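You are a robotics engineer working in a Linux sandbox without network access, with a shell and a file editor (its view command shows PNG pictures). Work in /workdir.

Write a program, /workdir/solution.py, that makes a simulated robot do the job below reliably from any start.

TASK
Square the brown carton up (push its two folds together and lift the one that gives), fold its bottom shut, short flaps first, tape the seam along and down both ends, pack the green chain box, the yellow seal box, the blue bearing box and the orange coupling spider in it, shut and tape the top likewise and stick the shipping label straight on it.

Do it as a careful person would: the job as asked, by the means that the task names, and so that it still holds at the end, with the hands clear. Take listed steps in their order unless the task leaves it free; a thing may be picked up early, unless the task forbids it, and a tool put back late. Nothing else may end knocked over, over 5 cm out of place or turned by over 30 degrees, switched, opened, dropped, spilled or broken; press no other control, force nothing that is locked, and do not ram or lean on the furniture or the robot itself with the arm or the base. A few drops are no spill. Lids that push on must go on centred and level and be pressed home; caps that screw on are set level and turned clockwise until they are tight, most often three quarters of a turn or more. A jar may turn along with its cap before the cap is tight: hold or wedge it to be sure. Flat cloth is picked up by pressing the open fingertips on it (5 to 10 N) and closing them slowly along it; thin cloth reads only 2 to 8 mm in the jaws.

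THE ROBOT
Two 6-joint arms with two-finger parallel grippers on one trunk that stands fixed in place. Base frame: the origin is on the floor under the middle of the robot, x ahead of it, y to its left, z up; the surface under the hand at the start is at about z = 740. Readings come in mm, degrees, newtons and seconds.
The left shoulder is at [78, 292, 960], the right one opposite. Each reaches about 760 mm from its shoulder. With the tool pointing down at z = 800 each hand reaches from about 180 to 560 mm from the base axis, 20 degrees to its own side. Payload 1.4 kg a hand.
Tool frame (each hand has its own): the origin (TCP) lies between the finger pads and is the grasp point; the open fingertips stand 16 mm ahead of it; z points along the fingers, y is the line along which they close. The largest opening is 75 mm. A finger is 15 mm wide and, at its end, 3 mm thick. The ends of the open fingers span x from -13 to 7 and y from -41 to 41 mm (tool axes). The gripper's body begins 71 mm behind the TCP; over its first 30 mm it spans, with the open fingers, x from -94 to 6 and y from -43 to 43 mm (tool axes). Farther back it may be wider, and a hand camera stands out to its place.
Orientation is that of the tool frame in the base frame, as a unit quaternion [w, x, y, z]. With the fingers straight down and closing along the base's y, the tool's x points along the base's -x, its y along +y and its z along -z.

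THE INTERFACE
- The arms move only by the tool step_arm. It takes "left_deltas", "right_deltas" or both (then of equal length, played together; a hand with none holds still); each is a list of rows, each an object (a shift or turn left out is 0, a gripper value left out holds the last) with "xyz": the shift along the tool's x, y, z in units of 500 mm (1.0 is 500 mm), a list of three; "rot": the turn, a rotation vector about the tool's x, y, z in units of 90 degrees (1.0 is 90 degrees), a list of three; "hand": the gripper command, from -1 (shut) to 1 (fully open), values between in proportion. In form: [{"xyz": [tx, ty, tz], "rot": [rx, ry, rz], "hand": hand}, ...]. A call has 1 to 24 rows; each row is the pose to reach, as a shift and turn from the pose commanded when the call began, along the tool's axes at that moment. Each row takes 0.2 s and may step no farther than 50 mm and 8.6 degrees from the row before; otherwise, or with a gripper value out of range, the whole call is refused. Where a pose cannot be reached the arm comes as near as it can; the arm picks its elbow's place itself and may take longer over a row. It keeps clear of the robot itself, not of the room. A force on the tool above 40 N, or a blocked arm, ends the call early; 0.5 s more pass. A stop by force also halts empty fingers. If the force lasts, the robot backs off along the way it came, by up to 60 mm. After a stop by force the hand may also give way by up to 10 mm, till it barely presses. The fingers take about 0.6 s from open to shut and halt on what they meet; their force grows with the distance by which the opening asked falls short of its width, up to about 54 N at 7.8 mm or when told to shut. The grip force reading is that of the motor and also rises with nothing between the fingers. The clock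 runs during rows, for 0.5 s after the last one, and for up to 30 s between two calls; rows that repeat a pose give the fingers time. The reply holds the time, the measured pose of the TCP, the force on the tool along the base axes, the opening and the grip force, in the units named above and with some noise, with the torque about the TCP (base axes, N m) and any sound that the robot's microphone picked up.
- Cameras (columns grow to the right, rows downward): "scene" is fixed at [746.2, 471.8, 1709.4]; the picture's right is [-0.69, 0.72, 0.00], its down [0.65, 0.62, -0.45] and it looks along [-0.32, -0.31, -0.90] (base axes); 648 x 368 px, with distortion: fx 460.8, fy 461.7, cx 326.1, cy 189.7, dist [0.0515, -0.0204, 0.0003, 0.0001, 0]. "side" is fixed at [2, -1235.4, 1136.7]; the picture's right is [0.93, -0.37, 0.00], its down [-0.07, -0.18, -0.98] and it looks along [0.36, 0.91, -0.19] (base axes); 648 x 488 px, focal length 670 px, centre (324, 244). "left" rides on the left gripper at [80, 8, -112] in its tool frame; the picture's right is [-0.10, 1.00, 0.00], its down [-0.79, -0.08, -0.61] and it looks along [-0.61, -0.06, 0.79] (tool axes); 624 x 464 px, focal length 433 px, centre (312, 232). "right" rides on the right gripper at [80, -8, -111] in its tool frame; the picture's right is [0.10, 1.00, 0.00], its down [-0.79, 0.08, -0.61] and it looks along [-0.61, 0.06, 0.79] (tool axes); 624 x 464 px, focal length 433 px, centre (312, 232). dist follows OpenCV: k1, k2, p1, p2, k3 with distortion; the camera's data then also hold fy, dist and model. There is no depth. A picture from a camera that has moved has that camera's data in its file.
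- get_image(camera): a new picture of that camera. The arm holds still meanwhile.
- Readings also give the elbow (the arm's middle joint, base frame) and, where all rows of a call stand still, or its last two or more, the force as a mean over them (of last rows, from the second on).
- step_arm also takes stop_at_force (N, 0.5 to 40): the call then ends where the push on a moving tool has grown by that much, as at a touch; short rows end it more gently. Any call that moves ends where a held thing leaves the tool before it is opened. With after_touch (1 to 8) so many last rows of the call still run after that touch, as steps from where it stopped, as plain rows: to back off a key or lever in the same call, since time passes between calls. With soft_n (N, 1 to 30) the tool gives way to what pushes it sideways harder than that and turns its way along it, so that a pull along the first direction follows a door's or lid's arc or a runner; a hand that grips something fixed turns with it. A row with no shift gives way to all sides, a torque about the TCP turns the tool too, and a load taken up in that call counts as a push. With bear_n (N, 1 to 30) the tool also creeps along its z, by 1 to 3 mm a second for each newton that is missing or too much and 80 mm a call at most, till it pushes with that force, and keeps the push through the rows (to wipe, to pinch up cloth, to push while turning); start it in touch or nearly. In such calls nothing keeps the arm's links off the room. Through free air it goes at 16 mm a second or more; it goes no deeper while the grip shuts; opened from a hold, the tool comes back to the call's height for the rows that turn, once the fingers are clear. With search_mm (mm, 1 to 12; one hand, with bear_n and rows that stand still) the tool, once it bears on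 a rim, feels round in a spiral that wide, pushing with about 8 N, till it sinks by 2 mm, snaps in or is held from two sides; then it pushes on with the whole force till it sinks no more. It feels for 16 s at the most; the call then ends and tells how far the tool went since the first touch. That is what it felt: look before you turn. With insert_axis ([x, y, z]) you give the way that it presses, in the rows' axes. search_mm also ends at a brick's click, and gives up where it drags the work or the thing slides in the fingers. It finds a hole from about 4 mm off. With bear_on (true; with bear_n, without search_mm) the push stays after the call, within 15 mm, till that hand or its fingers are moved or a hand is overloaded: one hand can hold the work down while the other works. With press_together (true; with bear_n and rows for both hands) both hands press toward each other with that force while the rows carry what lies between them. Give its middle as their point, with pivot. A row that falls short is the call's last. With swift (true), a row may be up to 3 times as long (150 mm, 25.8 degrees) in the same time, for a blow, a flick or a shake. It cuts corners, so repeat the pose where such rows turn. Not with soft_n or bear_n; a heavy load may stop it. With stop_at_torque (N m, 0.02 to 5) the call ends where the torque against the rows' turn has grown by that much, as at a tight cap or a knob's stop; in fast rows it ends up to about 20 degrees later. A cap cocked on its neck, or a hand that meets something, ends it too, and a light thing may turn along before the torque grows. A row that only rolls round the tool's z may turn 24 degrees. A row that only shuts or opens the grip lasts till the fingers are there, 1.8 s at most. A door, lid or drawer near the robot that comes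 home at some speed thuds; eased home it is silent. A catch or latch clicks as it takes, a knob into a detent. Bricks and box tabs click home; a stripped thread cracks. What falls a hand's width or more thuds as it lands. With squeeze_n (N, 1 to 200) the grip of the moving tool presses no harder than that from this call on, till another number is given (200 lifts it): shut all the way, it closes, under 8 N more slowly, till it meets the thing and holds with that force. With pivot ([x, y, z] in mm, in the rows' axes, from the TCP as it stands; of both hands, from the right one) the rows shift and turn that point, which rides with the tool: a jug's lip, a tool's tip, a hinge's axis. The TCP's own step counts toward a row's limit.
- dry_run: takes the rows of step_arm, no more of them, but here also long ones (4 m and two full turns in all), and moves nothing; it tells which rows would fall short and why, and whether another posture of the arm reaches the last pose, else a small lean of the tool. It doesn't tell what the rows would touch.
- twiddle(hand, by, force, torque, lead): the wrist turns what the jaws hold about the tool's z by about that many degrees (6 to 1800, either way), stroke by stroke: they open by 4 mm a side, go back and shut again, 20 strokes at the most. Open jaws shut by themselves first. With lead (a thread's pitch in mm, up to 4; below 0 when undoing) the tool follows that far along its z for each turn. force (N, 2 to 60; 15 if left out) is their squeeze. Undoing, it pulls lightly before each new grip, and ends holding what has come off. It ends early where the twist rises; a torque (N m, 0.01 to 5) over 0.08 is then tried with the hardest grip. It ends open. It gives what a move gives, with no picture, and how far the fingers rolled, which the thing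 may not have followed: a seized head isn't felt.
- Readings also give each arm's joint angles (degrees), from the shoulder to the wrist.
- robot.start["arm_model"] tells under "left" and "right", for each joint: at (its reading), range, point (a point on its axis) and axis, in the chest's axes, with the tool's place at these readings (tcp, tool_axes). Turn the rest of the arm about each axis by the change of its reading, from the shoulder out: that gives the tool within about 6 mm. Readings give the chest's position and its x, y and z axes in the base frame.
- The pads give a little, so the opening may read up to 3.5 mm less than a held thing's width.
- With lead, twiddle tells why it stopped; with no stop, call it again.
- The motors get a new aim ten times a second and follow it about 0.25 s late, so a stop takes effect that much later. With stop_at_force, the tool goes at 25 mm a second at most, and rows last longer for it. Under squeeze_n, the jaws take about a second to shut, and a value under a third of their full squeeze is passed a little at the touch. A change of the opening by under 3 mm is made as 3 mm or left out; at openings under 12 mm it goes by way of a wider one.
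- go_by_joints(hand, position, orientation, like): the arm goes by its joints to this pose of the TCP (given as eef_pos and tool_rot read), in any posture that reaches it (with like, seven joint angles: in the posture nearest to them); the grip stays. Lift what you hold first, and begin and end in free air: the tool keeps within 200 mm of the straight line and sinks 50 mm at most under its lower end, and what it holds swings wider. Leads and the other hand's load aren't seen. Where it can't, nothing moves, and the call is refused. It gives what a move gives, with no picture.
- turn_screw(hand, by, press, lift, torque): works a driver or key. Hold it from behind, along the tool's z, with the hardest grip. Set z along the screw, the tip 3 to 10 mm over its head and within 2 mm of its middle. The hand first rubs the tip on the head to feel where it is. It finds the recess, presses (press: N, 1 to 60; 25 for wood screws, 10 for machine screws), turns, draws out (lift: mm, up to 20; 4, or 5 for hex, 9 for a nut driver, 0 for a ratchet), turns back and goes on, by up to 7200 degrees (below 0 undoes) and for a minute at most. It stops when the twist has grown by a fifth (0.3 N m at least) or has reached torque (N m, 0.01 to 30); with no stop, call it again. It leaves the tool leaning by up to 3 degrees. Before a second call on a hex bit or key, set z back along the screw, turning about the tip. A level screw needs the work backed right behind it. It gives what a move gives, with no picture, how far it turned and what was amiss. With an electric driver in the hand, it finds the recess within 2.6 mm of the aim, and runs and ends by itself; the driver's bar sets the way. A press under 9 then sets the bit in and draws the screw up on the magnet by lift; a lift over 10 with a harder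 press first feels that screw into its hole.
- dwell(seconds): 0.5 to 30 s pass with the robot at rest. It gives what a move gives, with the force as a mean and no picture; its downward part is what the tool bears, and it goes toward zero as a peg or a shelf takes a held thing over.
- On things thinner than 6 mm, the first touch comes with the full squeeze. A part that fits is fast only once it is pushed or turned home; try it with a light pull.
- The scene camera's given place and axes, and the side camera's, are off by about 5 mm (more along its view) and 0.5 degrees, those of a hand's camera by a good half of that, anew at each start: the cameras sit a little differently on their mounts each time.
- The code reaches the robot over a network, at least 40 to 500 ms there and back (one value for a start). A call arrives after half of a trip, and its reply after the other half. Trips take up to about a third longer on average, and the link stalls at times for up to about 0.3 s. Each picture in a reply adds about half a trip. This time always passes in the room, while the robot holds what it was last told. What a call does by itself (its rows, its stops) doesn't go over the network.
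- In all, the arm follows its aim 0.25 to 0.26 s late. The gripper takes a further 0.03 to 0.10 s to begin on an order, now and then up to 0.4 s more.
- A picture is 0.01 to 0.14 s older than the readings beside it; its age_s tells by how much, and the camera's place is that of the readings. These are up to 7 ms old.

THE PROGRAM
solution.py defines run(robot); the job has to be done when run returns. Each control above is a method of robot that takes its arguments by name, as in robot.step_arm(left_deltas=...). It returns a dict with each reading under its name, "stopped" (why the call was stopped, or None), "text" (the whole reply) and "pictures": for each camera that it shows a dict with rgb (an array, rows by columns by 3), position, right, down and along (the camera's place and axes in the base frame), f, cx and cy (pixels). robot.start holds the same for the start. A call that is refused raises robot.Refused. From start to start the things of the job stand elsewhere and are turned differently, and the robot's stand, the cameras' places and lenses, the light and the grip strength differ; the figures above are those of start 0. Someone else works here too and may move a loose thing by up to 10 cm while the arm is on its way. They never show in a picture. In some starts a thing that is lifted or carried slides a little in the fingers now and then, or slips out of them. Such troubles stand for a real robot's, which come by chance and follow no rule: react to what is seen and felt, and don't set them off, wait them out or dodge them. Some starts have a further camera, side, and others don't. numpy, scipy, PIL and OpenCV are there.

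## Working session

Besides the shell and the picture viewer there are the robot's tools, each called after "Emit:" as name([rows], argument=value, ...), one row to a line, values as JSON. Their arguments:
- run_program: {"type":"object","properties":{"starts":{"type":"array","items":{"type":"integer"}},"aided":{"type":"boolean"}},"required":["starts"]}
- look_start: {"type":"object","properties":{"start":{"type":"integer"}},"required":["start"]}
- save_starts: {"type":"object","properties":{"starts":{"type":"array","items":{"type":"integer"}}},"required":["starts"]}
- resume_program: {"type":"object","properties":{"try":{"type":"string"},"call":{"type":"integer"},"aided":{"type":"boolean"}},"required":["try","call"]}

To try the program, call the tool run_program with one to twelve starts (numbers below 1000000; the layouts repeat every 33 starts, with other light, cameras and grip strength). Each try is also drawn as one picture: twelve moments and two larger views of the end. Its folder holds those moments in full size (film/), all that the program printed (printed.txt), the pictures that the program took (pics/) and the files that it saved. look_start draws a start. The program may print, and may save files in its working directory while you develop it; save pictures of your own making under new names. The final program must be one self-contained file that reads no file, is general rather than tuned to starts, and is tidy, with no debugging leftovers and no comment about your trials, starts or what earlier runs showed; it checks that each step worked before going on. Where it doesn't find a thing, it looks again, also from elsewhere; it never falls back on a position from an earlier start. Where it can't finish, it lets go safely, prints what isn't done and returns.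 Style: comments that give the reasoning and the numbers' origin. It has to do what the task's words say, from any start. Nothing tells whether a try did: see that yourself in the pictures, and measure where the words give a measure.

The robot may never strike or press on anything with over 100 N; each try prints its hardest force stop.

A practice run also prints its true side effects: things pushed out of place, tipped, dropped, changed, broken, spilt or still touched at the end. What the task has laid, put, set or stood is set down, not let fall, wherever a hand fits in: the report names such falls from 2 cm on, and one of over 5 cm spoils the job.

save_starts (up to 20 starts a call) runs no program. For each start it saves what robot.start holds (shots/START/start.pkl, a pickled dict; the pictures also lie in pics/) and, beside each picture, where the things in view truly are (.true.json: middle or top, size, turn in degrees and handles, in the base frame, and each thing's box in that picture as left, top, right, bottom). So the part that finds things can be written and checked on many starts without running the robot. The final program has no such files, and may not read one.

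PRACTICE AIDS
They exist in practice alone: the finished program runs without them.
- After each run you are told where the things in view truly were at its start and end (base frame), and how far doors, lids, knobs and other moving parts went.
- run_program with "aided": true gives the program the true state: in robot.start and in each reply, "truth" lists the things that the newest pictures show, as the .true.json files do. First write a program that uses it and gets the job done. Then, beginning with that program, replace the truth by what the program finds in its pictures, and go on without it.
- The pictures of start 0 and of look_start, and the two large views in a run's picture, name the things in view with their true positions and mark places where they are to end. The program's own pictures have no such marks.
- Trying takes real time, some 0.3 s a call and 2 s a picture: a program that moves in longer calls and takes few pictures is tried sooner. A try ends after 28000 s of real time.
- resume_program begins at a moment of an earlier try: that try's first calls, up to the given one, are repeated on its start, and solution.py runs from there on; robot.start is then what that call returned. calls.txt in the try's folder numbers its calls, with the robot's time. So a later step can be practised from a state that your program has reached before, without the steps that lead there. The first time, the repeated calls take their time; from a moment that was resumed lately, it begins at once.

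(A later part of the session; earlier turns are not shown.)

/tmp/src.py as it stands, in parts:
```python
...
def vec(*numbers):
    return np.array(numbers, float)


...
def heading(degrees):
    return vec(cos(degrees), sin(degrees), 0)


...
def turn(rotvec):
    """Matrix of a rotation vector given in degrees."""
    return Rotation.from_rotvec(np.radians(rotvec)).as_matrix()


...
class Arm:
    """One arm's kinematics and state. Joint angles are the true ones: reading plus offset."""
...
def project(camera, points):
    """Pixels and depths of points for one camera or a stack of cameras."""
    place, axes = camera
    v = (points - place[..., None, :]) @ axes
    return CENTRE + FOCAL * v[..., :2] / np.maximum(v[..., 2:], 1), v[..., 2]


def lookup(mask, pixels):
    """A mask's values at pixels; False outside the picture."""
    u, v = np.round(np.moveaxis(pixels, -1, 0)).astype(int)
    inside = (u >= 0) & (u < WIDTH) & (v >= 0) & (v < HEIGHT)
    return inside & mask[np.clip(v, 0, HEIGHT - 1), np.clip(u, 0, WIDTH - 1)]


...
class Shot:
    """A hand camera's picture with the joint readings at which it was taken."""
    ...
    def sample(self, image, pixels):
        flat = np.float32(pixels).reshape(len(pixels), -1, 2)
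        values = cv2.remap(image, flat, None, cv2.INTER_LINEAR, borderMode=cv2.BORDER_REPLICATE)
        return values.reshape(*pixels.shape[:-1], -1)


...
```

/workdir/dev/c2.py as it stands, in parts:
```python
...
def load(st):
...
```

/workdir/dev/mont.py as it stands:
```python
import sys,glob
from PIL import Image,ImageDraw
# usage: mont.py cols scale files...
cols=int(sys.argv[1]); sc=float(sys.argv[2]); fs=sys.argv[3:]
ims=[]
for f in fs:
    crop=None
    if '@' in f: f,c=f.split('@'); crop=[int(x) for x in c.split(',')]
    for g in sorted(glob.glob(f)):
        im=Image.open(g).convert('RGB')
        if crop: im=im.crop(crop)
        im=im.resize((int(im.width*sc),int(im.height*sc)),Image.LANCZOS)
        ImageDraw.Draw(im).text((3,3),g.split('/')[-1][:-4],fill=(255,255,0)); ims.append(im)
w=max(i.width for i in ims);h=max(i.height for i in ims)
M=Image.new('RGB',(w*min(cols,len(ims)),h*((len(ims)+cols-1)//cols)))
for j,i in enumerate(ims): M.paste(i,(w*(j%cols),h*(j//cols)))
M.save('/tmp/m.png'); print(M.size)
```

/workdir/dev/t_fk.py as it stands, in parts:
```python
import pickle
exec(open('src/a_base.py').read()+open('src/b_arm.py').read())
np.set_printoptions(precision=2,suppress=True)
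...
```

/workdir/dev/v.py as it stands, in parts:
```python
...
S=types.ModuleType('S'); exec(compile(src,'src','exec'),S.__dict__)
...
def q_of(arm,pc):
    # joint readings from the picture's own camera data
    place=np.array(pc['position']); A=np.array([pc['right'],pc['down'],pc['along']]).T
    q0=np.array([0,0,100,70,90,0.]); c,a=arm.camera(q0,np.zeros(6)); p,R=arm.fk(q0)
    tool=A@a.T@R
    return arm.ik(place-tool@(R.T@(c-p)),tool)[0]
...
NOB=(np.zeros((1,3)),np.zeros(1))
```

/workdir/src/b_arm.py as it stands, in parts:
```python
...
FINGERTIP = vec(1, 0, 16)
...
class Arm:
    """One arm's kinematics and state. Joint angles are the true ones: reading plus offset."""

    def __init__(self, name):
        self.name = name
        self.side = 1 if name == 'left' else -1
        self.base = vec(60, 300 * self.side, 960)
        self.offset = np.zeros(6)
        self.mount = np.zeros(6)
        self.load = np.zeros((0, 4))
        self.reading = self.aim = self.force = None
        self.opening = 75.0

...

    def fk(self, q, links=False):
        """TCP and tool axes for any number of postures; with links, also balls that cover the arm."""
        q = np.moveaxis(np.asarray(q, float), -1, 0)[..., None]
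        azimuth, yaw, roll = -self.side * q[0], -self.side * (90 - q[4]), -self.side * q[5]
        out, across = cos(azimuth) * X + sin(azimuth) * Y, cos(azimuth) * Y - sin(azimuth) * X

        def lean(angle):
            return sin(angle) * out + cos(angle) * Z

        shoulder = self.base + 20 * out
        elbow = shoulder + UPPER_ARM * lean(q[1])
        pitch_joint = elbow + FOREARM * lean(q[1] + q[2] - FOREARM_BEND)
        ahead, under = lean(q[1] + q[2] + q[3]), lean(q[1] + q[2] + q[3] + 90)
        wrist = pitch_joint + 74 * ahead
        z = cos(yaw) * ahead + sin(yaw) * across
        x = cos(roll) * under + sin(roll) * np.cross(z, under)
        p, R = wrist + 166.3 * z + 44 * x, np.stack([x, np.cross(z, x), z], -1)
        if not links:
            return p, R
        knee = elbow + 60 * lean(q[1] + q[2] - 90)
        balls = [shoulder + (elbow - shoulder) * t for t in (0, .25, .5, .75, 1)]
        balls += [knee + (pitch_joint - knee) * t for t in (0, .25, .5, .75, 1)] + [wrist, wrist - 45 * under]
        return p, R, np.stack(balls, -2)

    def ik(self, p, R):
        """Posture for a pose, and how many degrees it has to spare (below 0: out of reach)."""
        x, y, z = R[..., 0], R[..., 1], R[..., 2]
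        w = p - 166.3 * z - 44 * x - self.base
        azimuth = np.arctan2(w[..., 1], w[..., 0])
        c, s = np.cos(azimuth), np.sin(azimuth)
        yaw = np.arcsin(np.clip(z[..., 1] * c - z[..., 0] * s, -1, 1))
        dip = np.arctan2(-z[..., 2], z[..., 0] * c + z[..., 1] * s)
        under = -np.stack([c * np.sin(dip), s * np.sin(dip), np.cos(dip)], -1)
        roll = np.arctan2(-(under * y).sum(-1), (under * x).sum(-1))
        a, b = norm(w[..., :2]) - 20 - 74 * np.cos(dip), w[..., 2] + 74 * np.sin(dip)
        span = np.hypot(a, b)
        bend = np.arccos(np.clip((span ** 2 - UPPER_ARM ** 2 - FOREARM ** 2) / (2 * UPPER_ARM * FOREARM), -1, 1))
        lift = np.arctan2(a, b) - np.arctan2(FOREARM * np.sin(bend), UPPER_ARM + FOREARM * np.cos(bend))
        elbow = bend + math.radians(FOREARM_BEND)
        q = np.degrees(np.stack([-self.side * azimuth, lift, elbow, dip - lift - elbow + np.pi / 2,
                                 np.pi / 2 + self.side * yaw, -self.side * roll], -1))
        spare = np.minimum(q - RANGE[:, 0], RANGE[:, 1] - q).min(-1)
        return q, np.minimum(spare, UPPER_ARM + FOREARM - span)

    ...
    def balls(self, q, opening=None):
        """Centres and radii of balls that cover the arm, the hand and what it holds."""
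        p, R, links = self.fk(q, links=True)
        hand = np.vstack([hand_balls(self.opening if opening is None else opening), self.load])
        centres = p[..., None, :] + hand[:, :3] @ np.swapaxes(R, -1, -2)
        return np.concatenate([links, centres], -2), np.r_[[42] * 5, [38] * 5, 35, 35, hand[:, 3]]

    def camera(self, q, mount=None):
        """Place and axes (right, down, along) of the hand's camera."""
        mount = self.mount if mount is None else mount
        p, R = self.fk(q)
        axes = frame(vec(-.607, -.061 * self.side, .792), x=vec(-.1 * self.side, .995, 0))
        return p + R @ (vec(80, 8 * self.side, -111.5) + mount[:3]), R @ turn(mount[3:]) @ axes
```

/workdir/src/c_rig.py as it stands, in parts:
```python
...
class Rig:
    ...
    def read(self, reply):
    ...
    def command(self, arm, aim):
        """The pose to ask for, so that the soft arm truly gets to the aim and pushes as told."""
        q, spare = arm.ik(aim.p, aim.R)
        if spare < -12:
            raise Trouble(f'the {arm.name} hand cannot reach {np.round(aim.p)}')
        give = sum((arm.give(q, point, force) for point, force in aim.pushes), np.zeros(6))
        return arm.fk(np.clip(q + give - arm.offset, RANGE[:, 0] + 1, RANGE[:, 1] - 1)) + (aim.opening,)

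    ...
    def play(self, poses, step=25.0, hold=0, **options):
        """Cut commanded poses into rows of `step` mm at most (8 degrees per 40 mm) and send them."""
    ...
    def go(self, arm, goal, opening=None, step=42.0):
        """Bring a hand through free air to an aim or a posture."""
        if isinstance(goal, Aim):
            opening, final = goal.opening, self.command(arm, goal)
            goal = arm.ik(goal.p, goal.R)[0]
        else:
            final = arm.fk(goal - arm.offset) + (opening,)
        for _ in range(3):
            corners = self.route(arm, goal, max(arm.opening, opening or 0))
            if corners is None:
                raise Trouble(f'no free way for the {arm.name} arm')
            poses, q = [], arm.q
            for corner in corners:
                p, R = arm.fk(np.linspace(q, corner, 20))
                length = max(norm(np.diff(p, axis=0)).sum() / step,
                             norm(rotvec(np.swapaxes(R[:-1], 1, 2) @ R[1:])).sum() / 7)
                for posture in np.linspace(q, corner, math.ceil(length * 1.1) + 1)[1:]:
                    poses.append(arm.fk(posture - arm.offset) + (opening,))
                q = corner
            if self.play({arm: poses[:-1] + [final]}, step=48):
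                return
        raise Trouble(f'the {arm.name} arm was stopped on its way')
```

View /tmp/m.png

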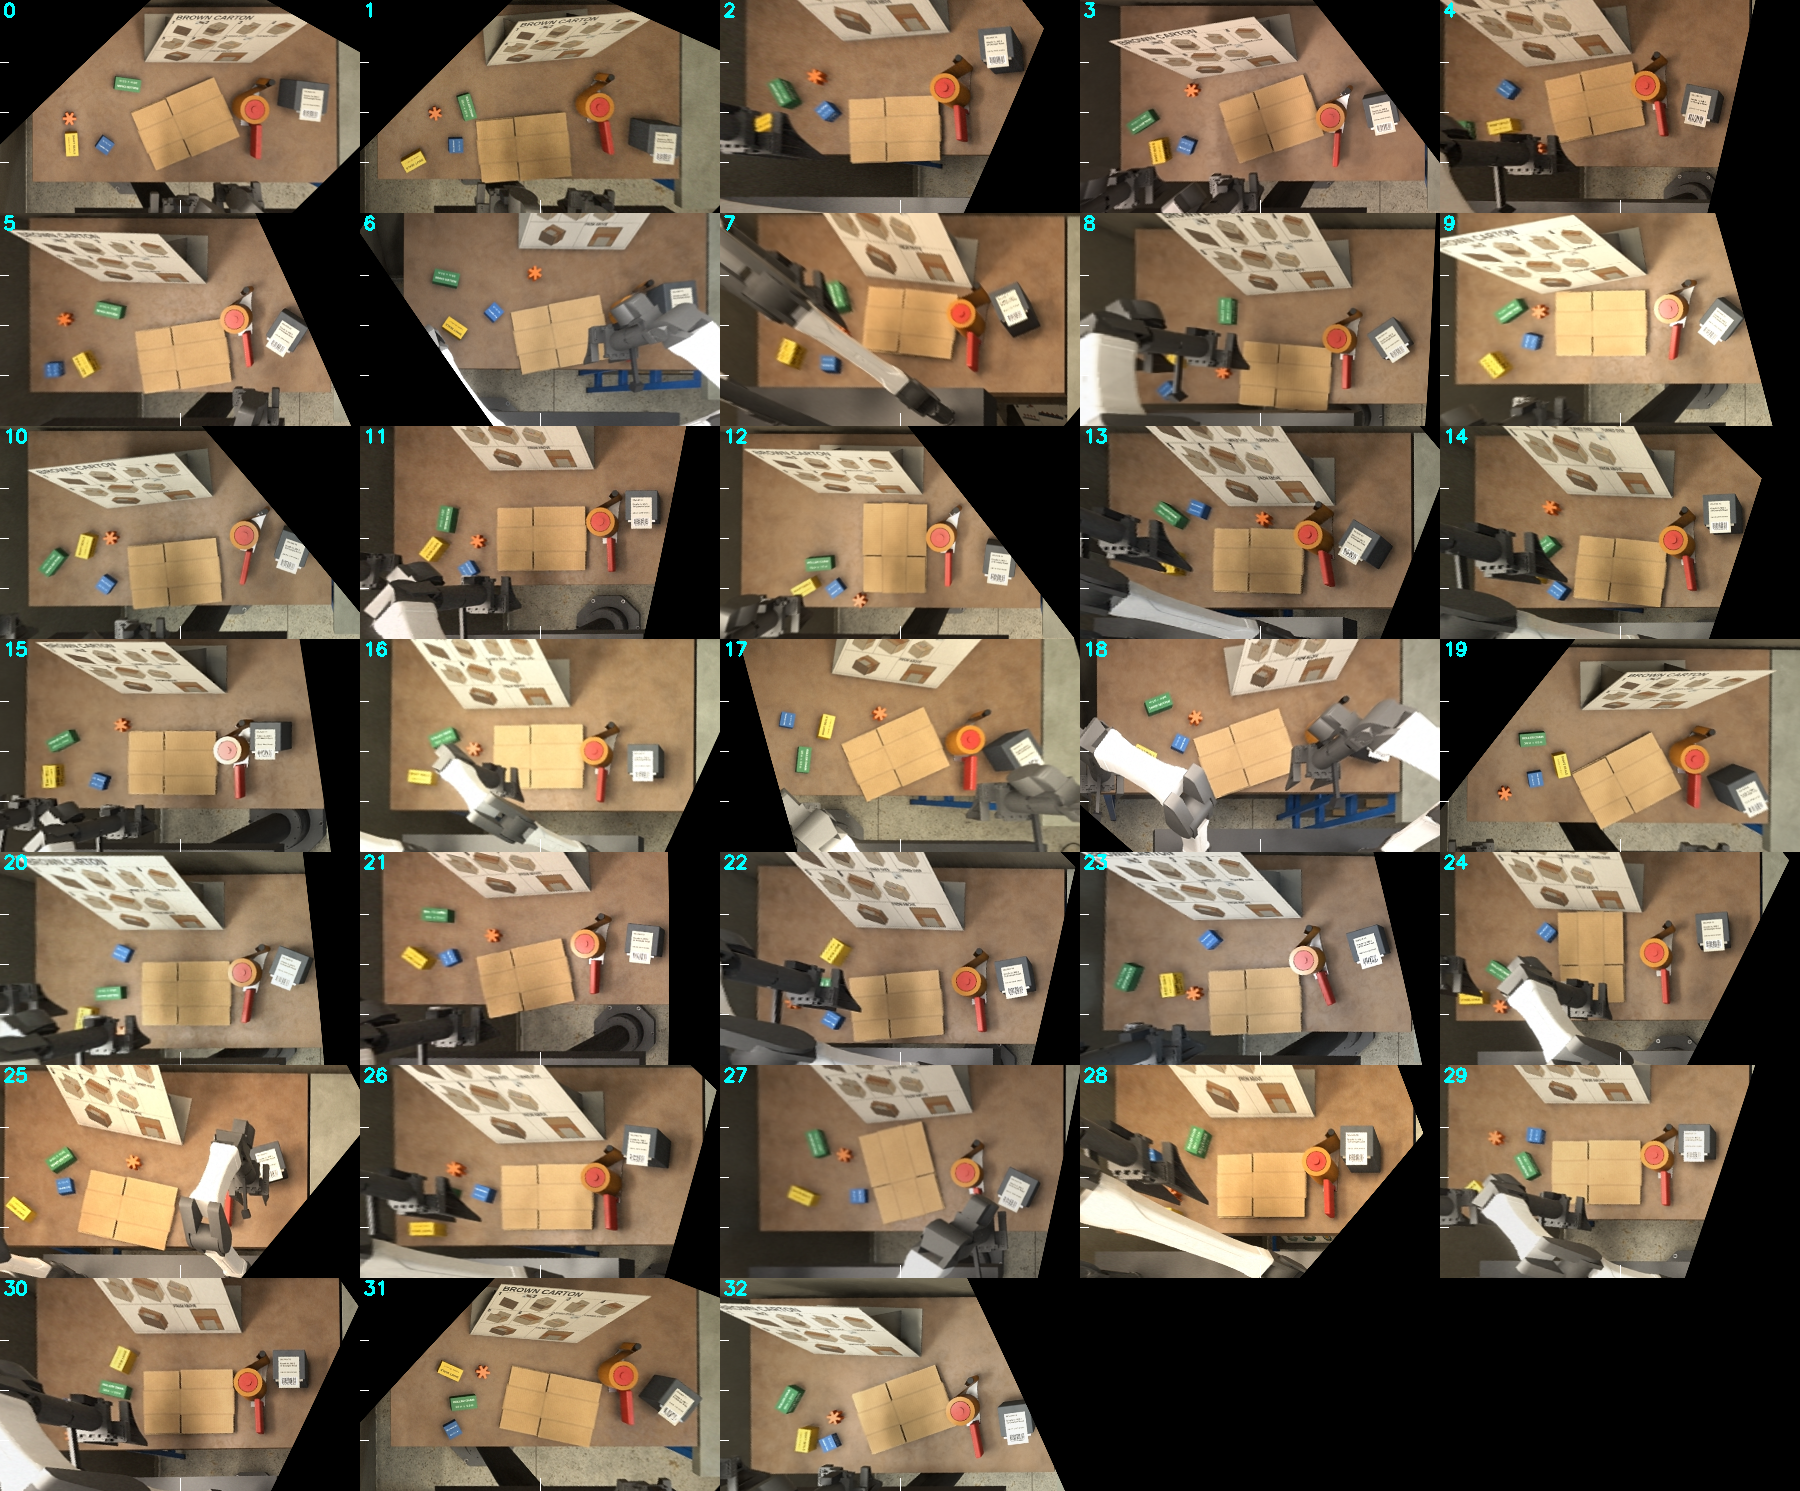

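```bash
cd /workdir/dev && cat > k1.py <<'EOF'
from v import *
import json
R={}
for st in range(33):
    start=pickle.load(open(f'/workdir/shots/{st}/start.pkl','rb'))
    T={t['name']:t for f in glob.glob(f'/workdir/shots/{st}/pics/*.true.json') for t in json.load(open(f))['things']}
    c=T.get('brown carton')
    if not c: continue
    m=np.array(c['centre'])+75*S.heading(c['yaw'])
    for h in('left','right'):
        a=S.Arm(h); pc=start['pictures'][h]; s=S.Shot(a,q_of(a,pc),pc['rgb'],NOB); cam=s.camera
        def tone(P):
            uv=S.project(cam,P)[0]; ok=S.lookup(s.clear,uv)
            return np.median(s.sample(s.tones,uv[ok]),0) if ok.sum()>8 else None
        g=np.stack(np.meshgrid(np.linspace(-1,1,15),np.linspace(-1,1,15)),-1).reshape(-1,2)
        box=lambda c,yaw,a,b,z: np.array([c[0],c[1],z])+g[:,:1]*a*S.heading(yaw)+g[:,1:]*b*S.heading(yaw+90)
        P=box(m+[60,0,0],0,150,480,740); d=(P-m)@S.turn(S.Z*c['yaw']); P=P[(abs(d[:,0])>210)|(abs(d[:,1])>150)]
        t=tone(P); k=tone(box(m,c['yaw'],150,100,748))
        if t is None: continue
        R.setdefault('table',[]).append(t)
        if k is not None: R.setdefault('carton',[]).append(k-t)
        for n in T:
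            if n.split()[0] in('green','yellow','blue','orange','shipping'):
                k=tone(box(T[n]['centre'],T[n]['yaw'],T[n]['size'][0]*.3,T[n]['size'][1]*.3,T[n]['foot_top_z'][1]))
                if k is not None: R.setdefault(n,[]).append(k-t)
np.set_printoptions(precision=2)
for n,v in R.items(): v=np.array(v); print(n,len(v),*np.percentile(v,[3,25,50,75,97],axis=0).T)
EOF
python3 k1.py; cd ..;  python dev/mont.py 6 0.42 'shots/1[0-9]/pics/000_left.png' 'shots/2[0-9]/pics/000_right.png' 'shots/[2-5]/pics/000_right.png'
```

```text
table 56 [4.67 4.77 4.83 4.94 5.1 ] [0.44 0.5  0.55 0.63 0.71] [0.42 0.49 0.58 0.63 0.72]
carton 51 [-0.01  0.14  0.21  0.3   0.41] [-0.16 -0.05 -0.04 -0.01  0.02] [0.06 0.17 0.19 0.21 0.24]
green chain box 32 [-0.58 -0.06  0.03  0.08  0.16] [-1.86 -1.67 -1.62 -1.35  0.02] [-0.02  0.08  0.2   0.25  0.28]
yellow seal box 22 [-0.15  0.37  0.4   0.43  0.49] [-0.59 -0.4  -0.29 -0.21  0.04] [0.23 0.77 1.08 1.21 1.51]
blue bearing box 27 [-0.73  0.01  0.06  0.12  0.2 ] [-1.74 -1.57 -1.46 -1.36 -0.24] [-1.3  -1.23 -1.2  -1.16 -0.36]
orange coupling spider 28 [-0.46  0.    0.09  0.21  0.3 ] [-0.07  0.22  0.61  0.8   1.03] [-0.1   0.14  0.46  0.63  0.96]
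(1572, 776)
```

View /tmp/m.png

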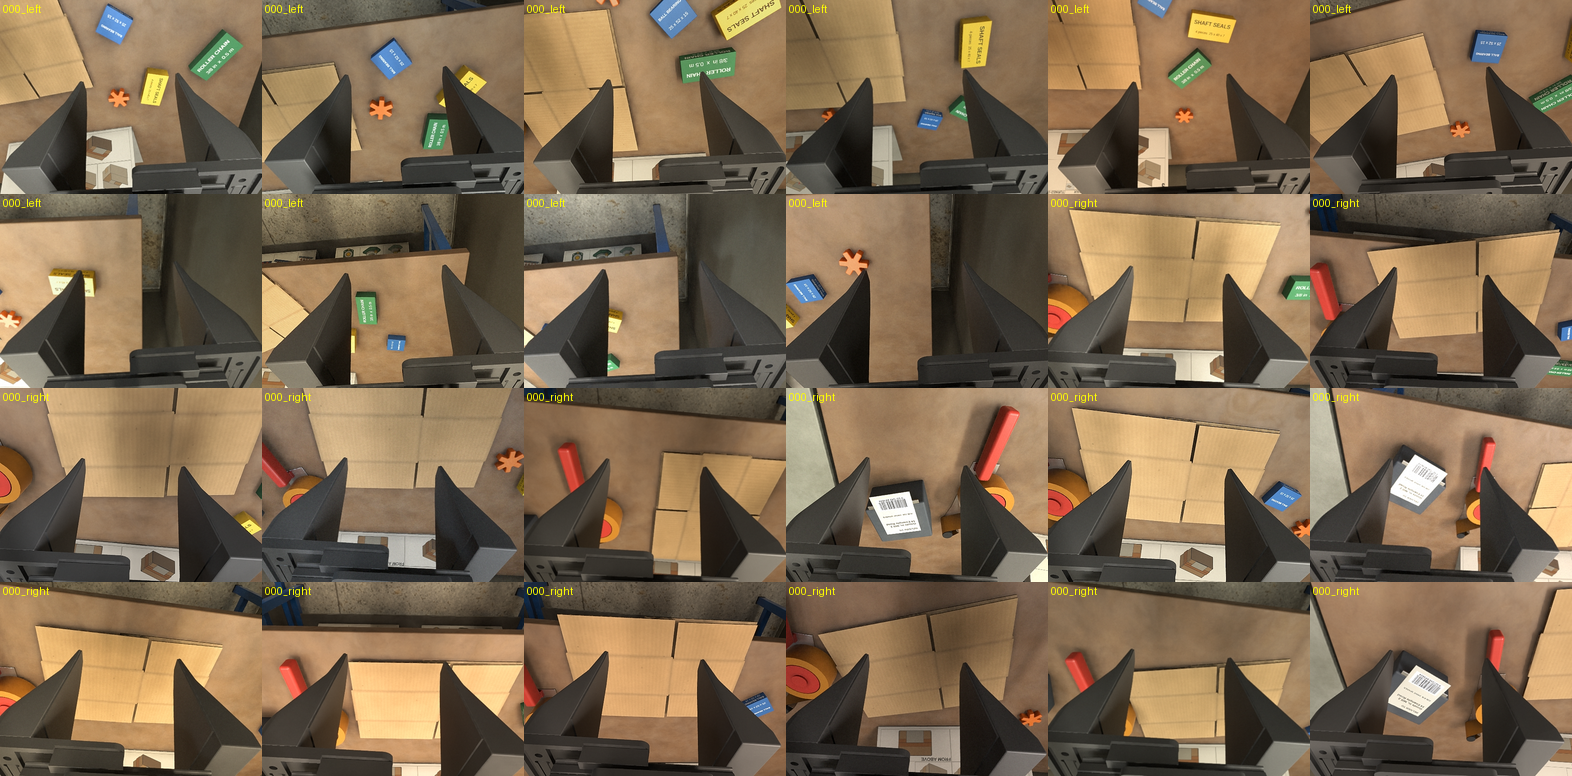

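```bash
cd /workdir && python3 - <<'EOF'
s=open('src/b_arm.py').read()
s=s.replace('''    """One arm's kinematics and state. Joint angles are the true ones: reading plus offset."""
''','''    """One arm's kinematics and state. Postures and poses are the true ones, not the readings: the arm's joints
    are off by `offset`, its base is shifted and tilted by `seat`, and its camera by `mount`."""
''')
s=s.replace('''        self.offset = np.zeros(6)
        self.mount = np.zeros(6)
''','''        self.offset, self.seat, self.mount = np.zeros((3, 6))
''')
s=s.replace('''    def fk(self, q, links=False):
        """TCP and tool axes for any number of postures; with links, also balls that cover the arm."""
''','''    def fk(self, q):
        p, R = self.chain(q)
        tilt = turn(self.seat[3:])
        return self.base + self.seat[:3] + (p - self.base) @ tilt.T, tilt @ R

    def chain(self, q, links=False):
        """TCP and tool axes as the robot reckons them; with links, also balls that cover the arm."""
''')
s=s.replace('''        x, y, z = R[..., 0], R[..., 1], R[..., 2]
        w = p - 166.3 * z - 44 * x - self.base
''','''        tilt = turn(self.seat[3:])
        x, y, z = np.moveaxis(tilt.T @ R, -1, 0)
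        w = (p - self.base - self.seat[:3]) @ tilt - 166.3 * z - 44 * x
''')
s=s.replace('''        p, R, links = self.fk(q, links=True)
        hand =''','''        p, R = self.fk(q)
        links = self.chain(q, links=True)[2]
        hand =''')
s=s.replace('''        return p + R @ (vec(80, 8 * self.side, -111.5) + mount[:3]), R @ turn(mount[3:]) @ axes''',
'''        # The mount's turn is taken about the fingertips, so that it leaves their place in the picture alone.
        twist = turn(mount[3:])
        place = FINGERTIP + twist @ (vec(80, 8 * self.side, -111.5) + mount[:3] - FINGERTIP)
        return p + R @ place, R @ twist @ axes''')
open('src/b_arm.py','w').write(s)
s=open('src/c_rig.py').read()
s=s.replace("return arm.fk(np.clip(q + give","return arm.chain(np.clip(q + give").replace("final = arm.fk(goal - arm.offset)","final = arm.chain(goal - arm.offset)").replace("poses.append(arm.fk(posture - arm.offset)","poses.append(arm.chain(posture - arm.offset)")
s=s.replace("if self.play({arm: poses[:-1] + [final]}, step=48):","if self.play({arm: poses[:-1] + [final]}, step=48, hold=1):")
open('src/c_rig.py','w').write(s)
EOF
python3 - <<'EOF'
import sys; sys.path.insert(0,'/workdir/dev')
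from v import *
A=[]
for st in range(33):
    s=pickle.load(open(f'/workdir/shots/{st}/start.pkl','rb')); A.append(np.r_[s['left_eef_pos'],s['right_eef_pos']])
A=np.array(A); print(A.min(0),A.max(0)); print(A[[16,17,18,19]])
EOF
python dev/mont.py 3 0.9 shots/0/pics/000_side.png shots/1/pics/000_side.png 'shots/1[6-9]/pics/000_scene.png'
```

```text
[ 159.7  115.   955.4  256.7 -456.7  953. ] [ 360.   602.6 1030.9  324.9   25.7 1013.9]
[[ 260.7  586.3  956.7  271.2  -29.   955.9]
 [ 216.4  509.8 1007.4  268.7  -49.6 1008.2]
 [ 243.3  602.6  957.3  272.9   -2.6  956.1]
 [ 265.3  587.5  956.3  268.2  -56.1  955.8]]
(1749, 878)
```

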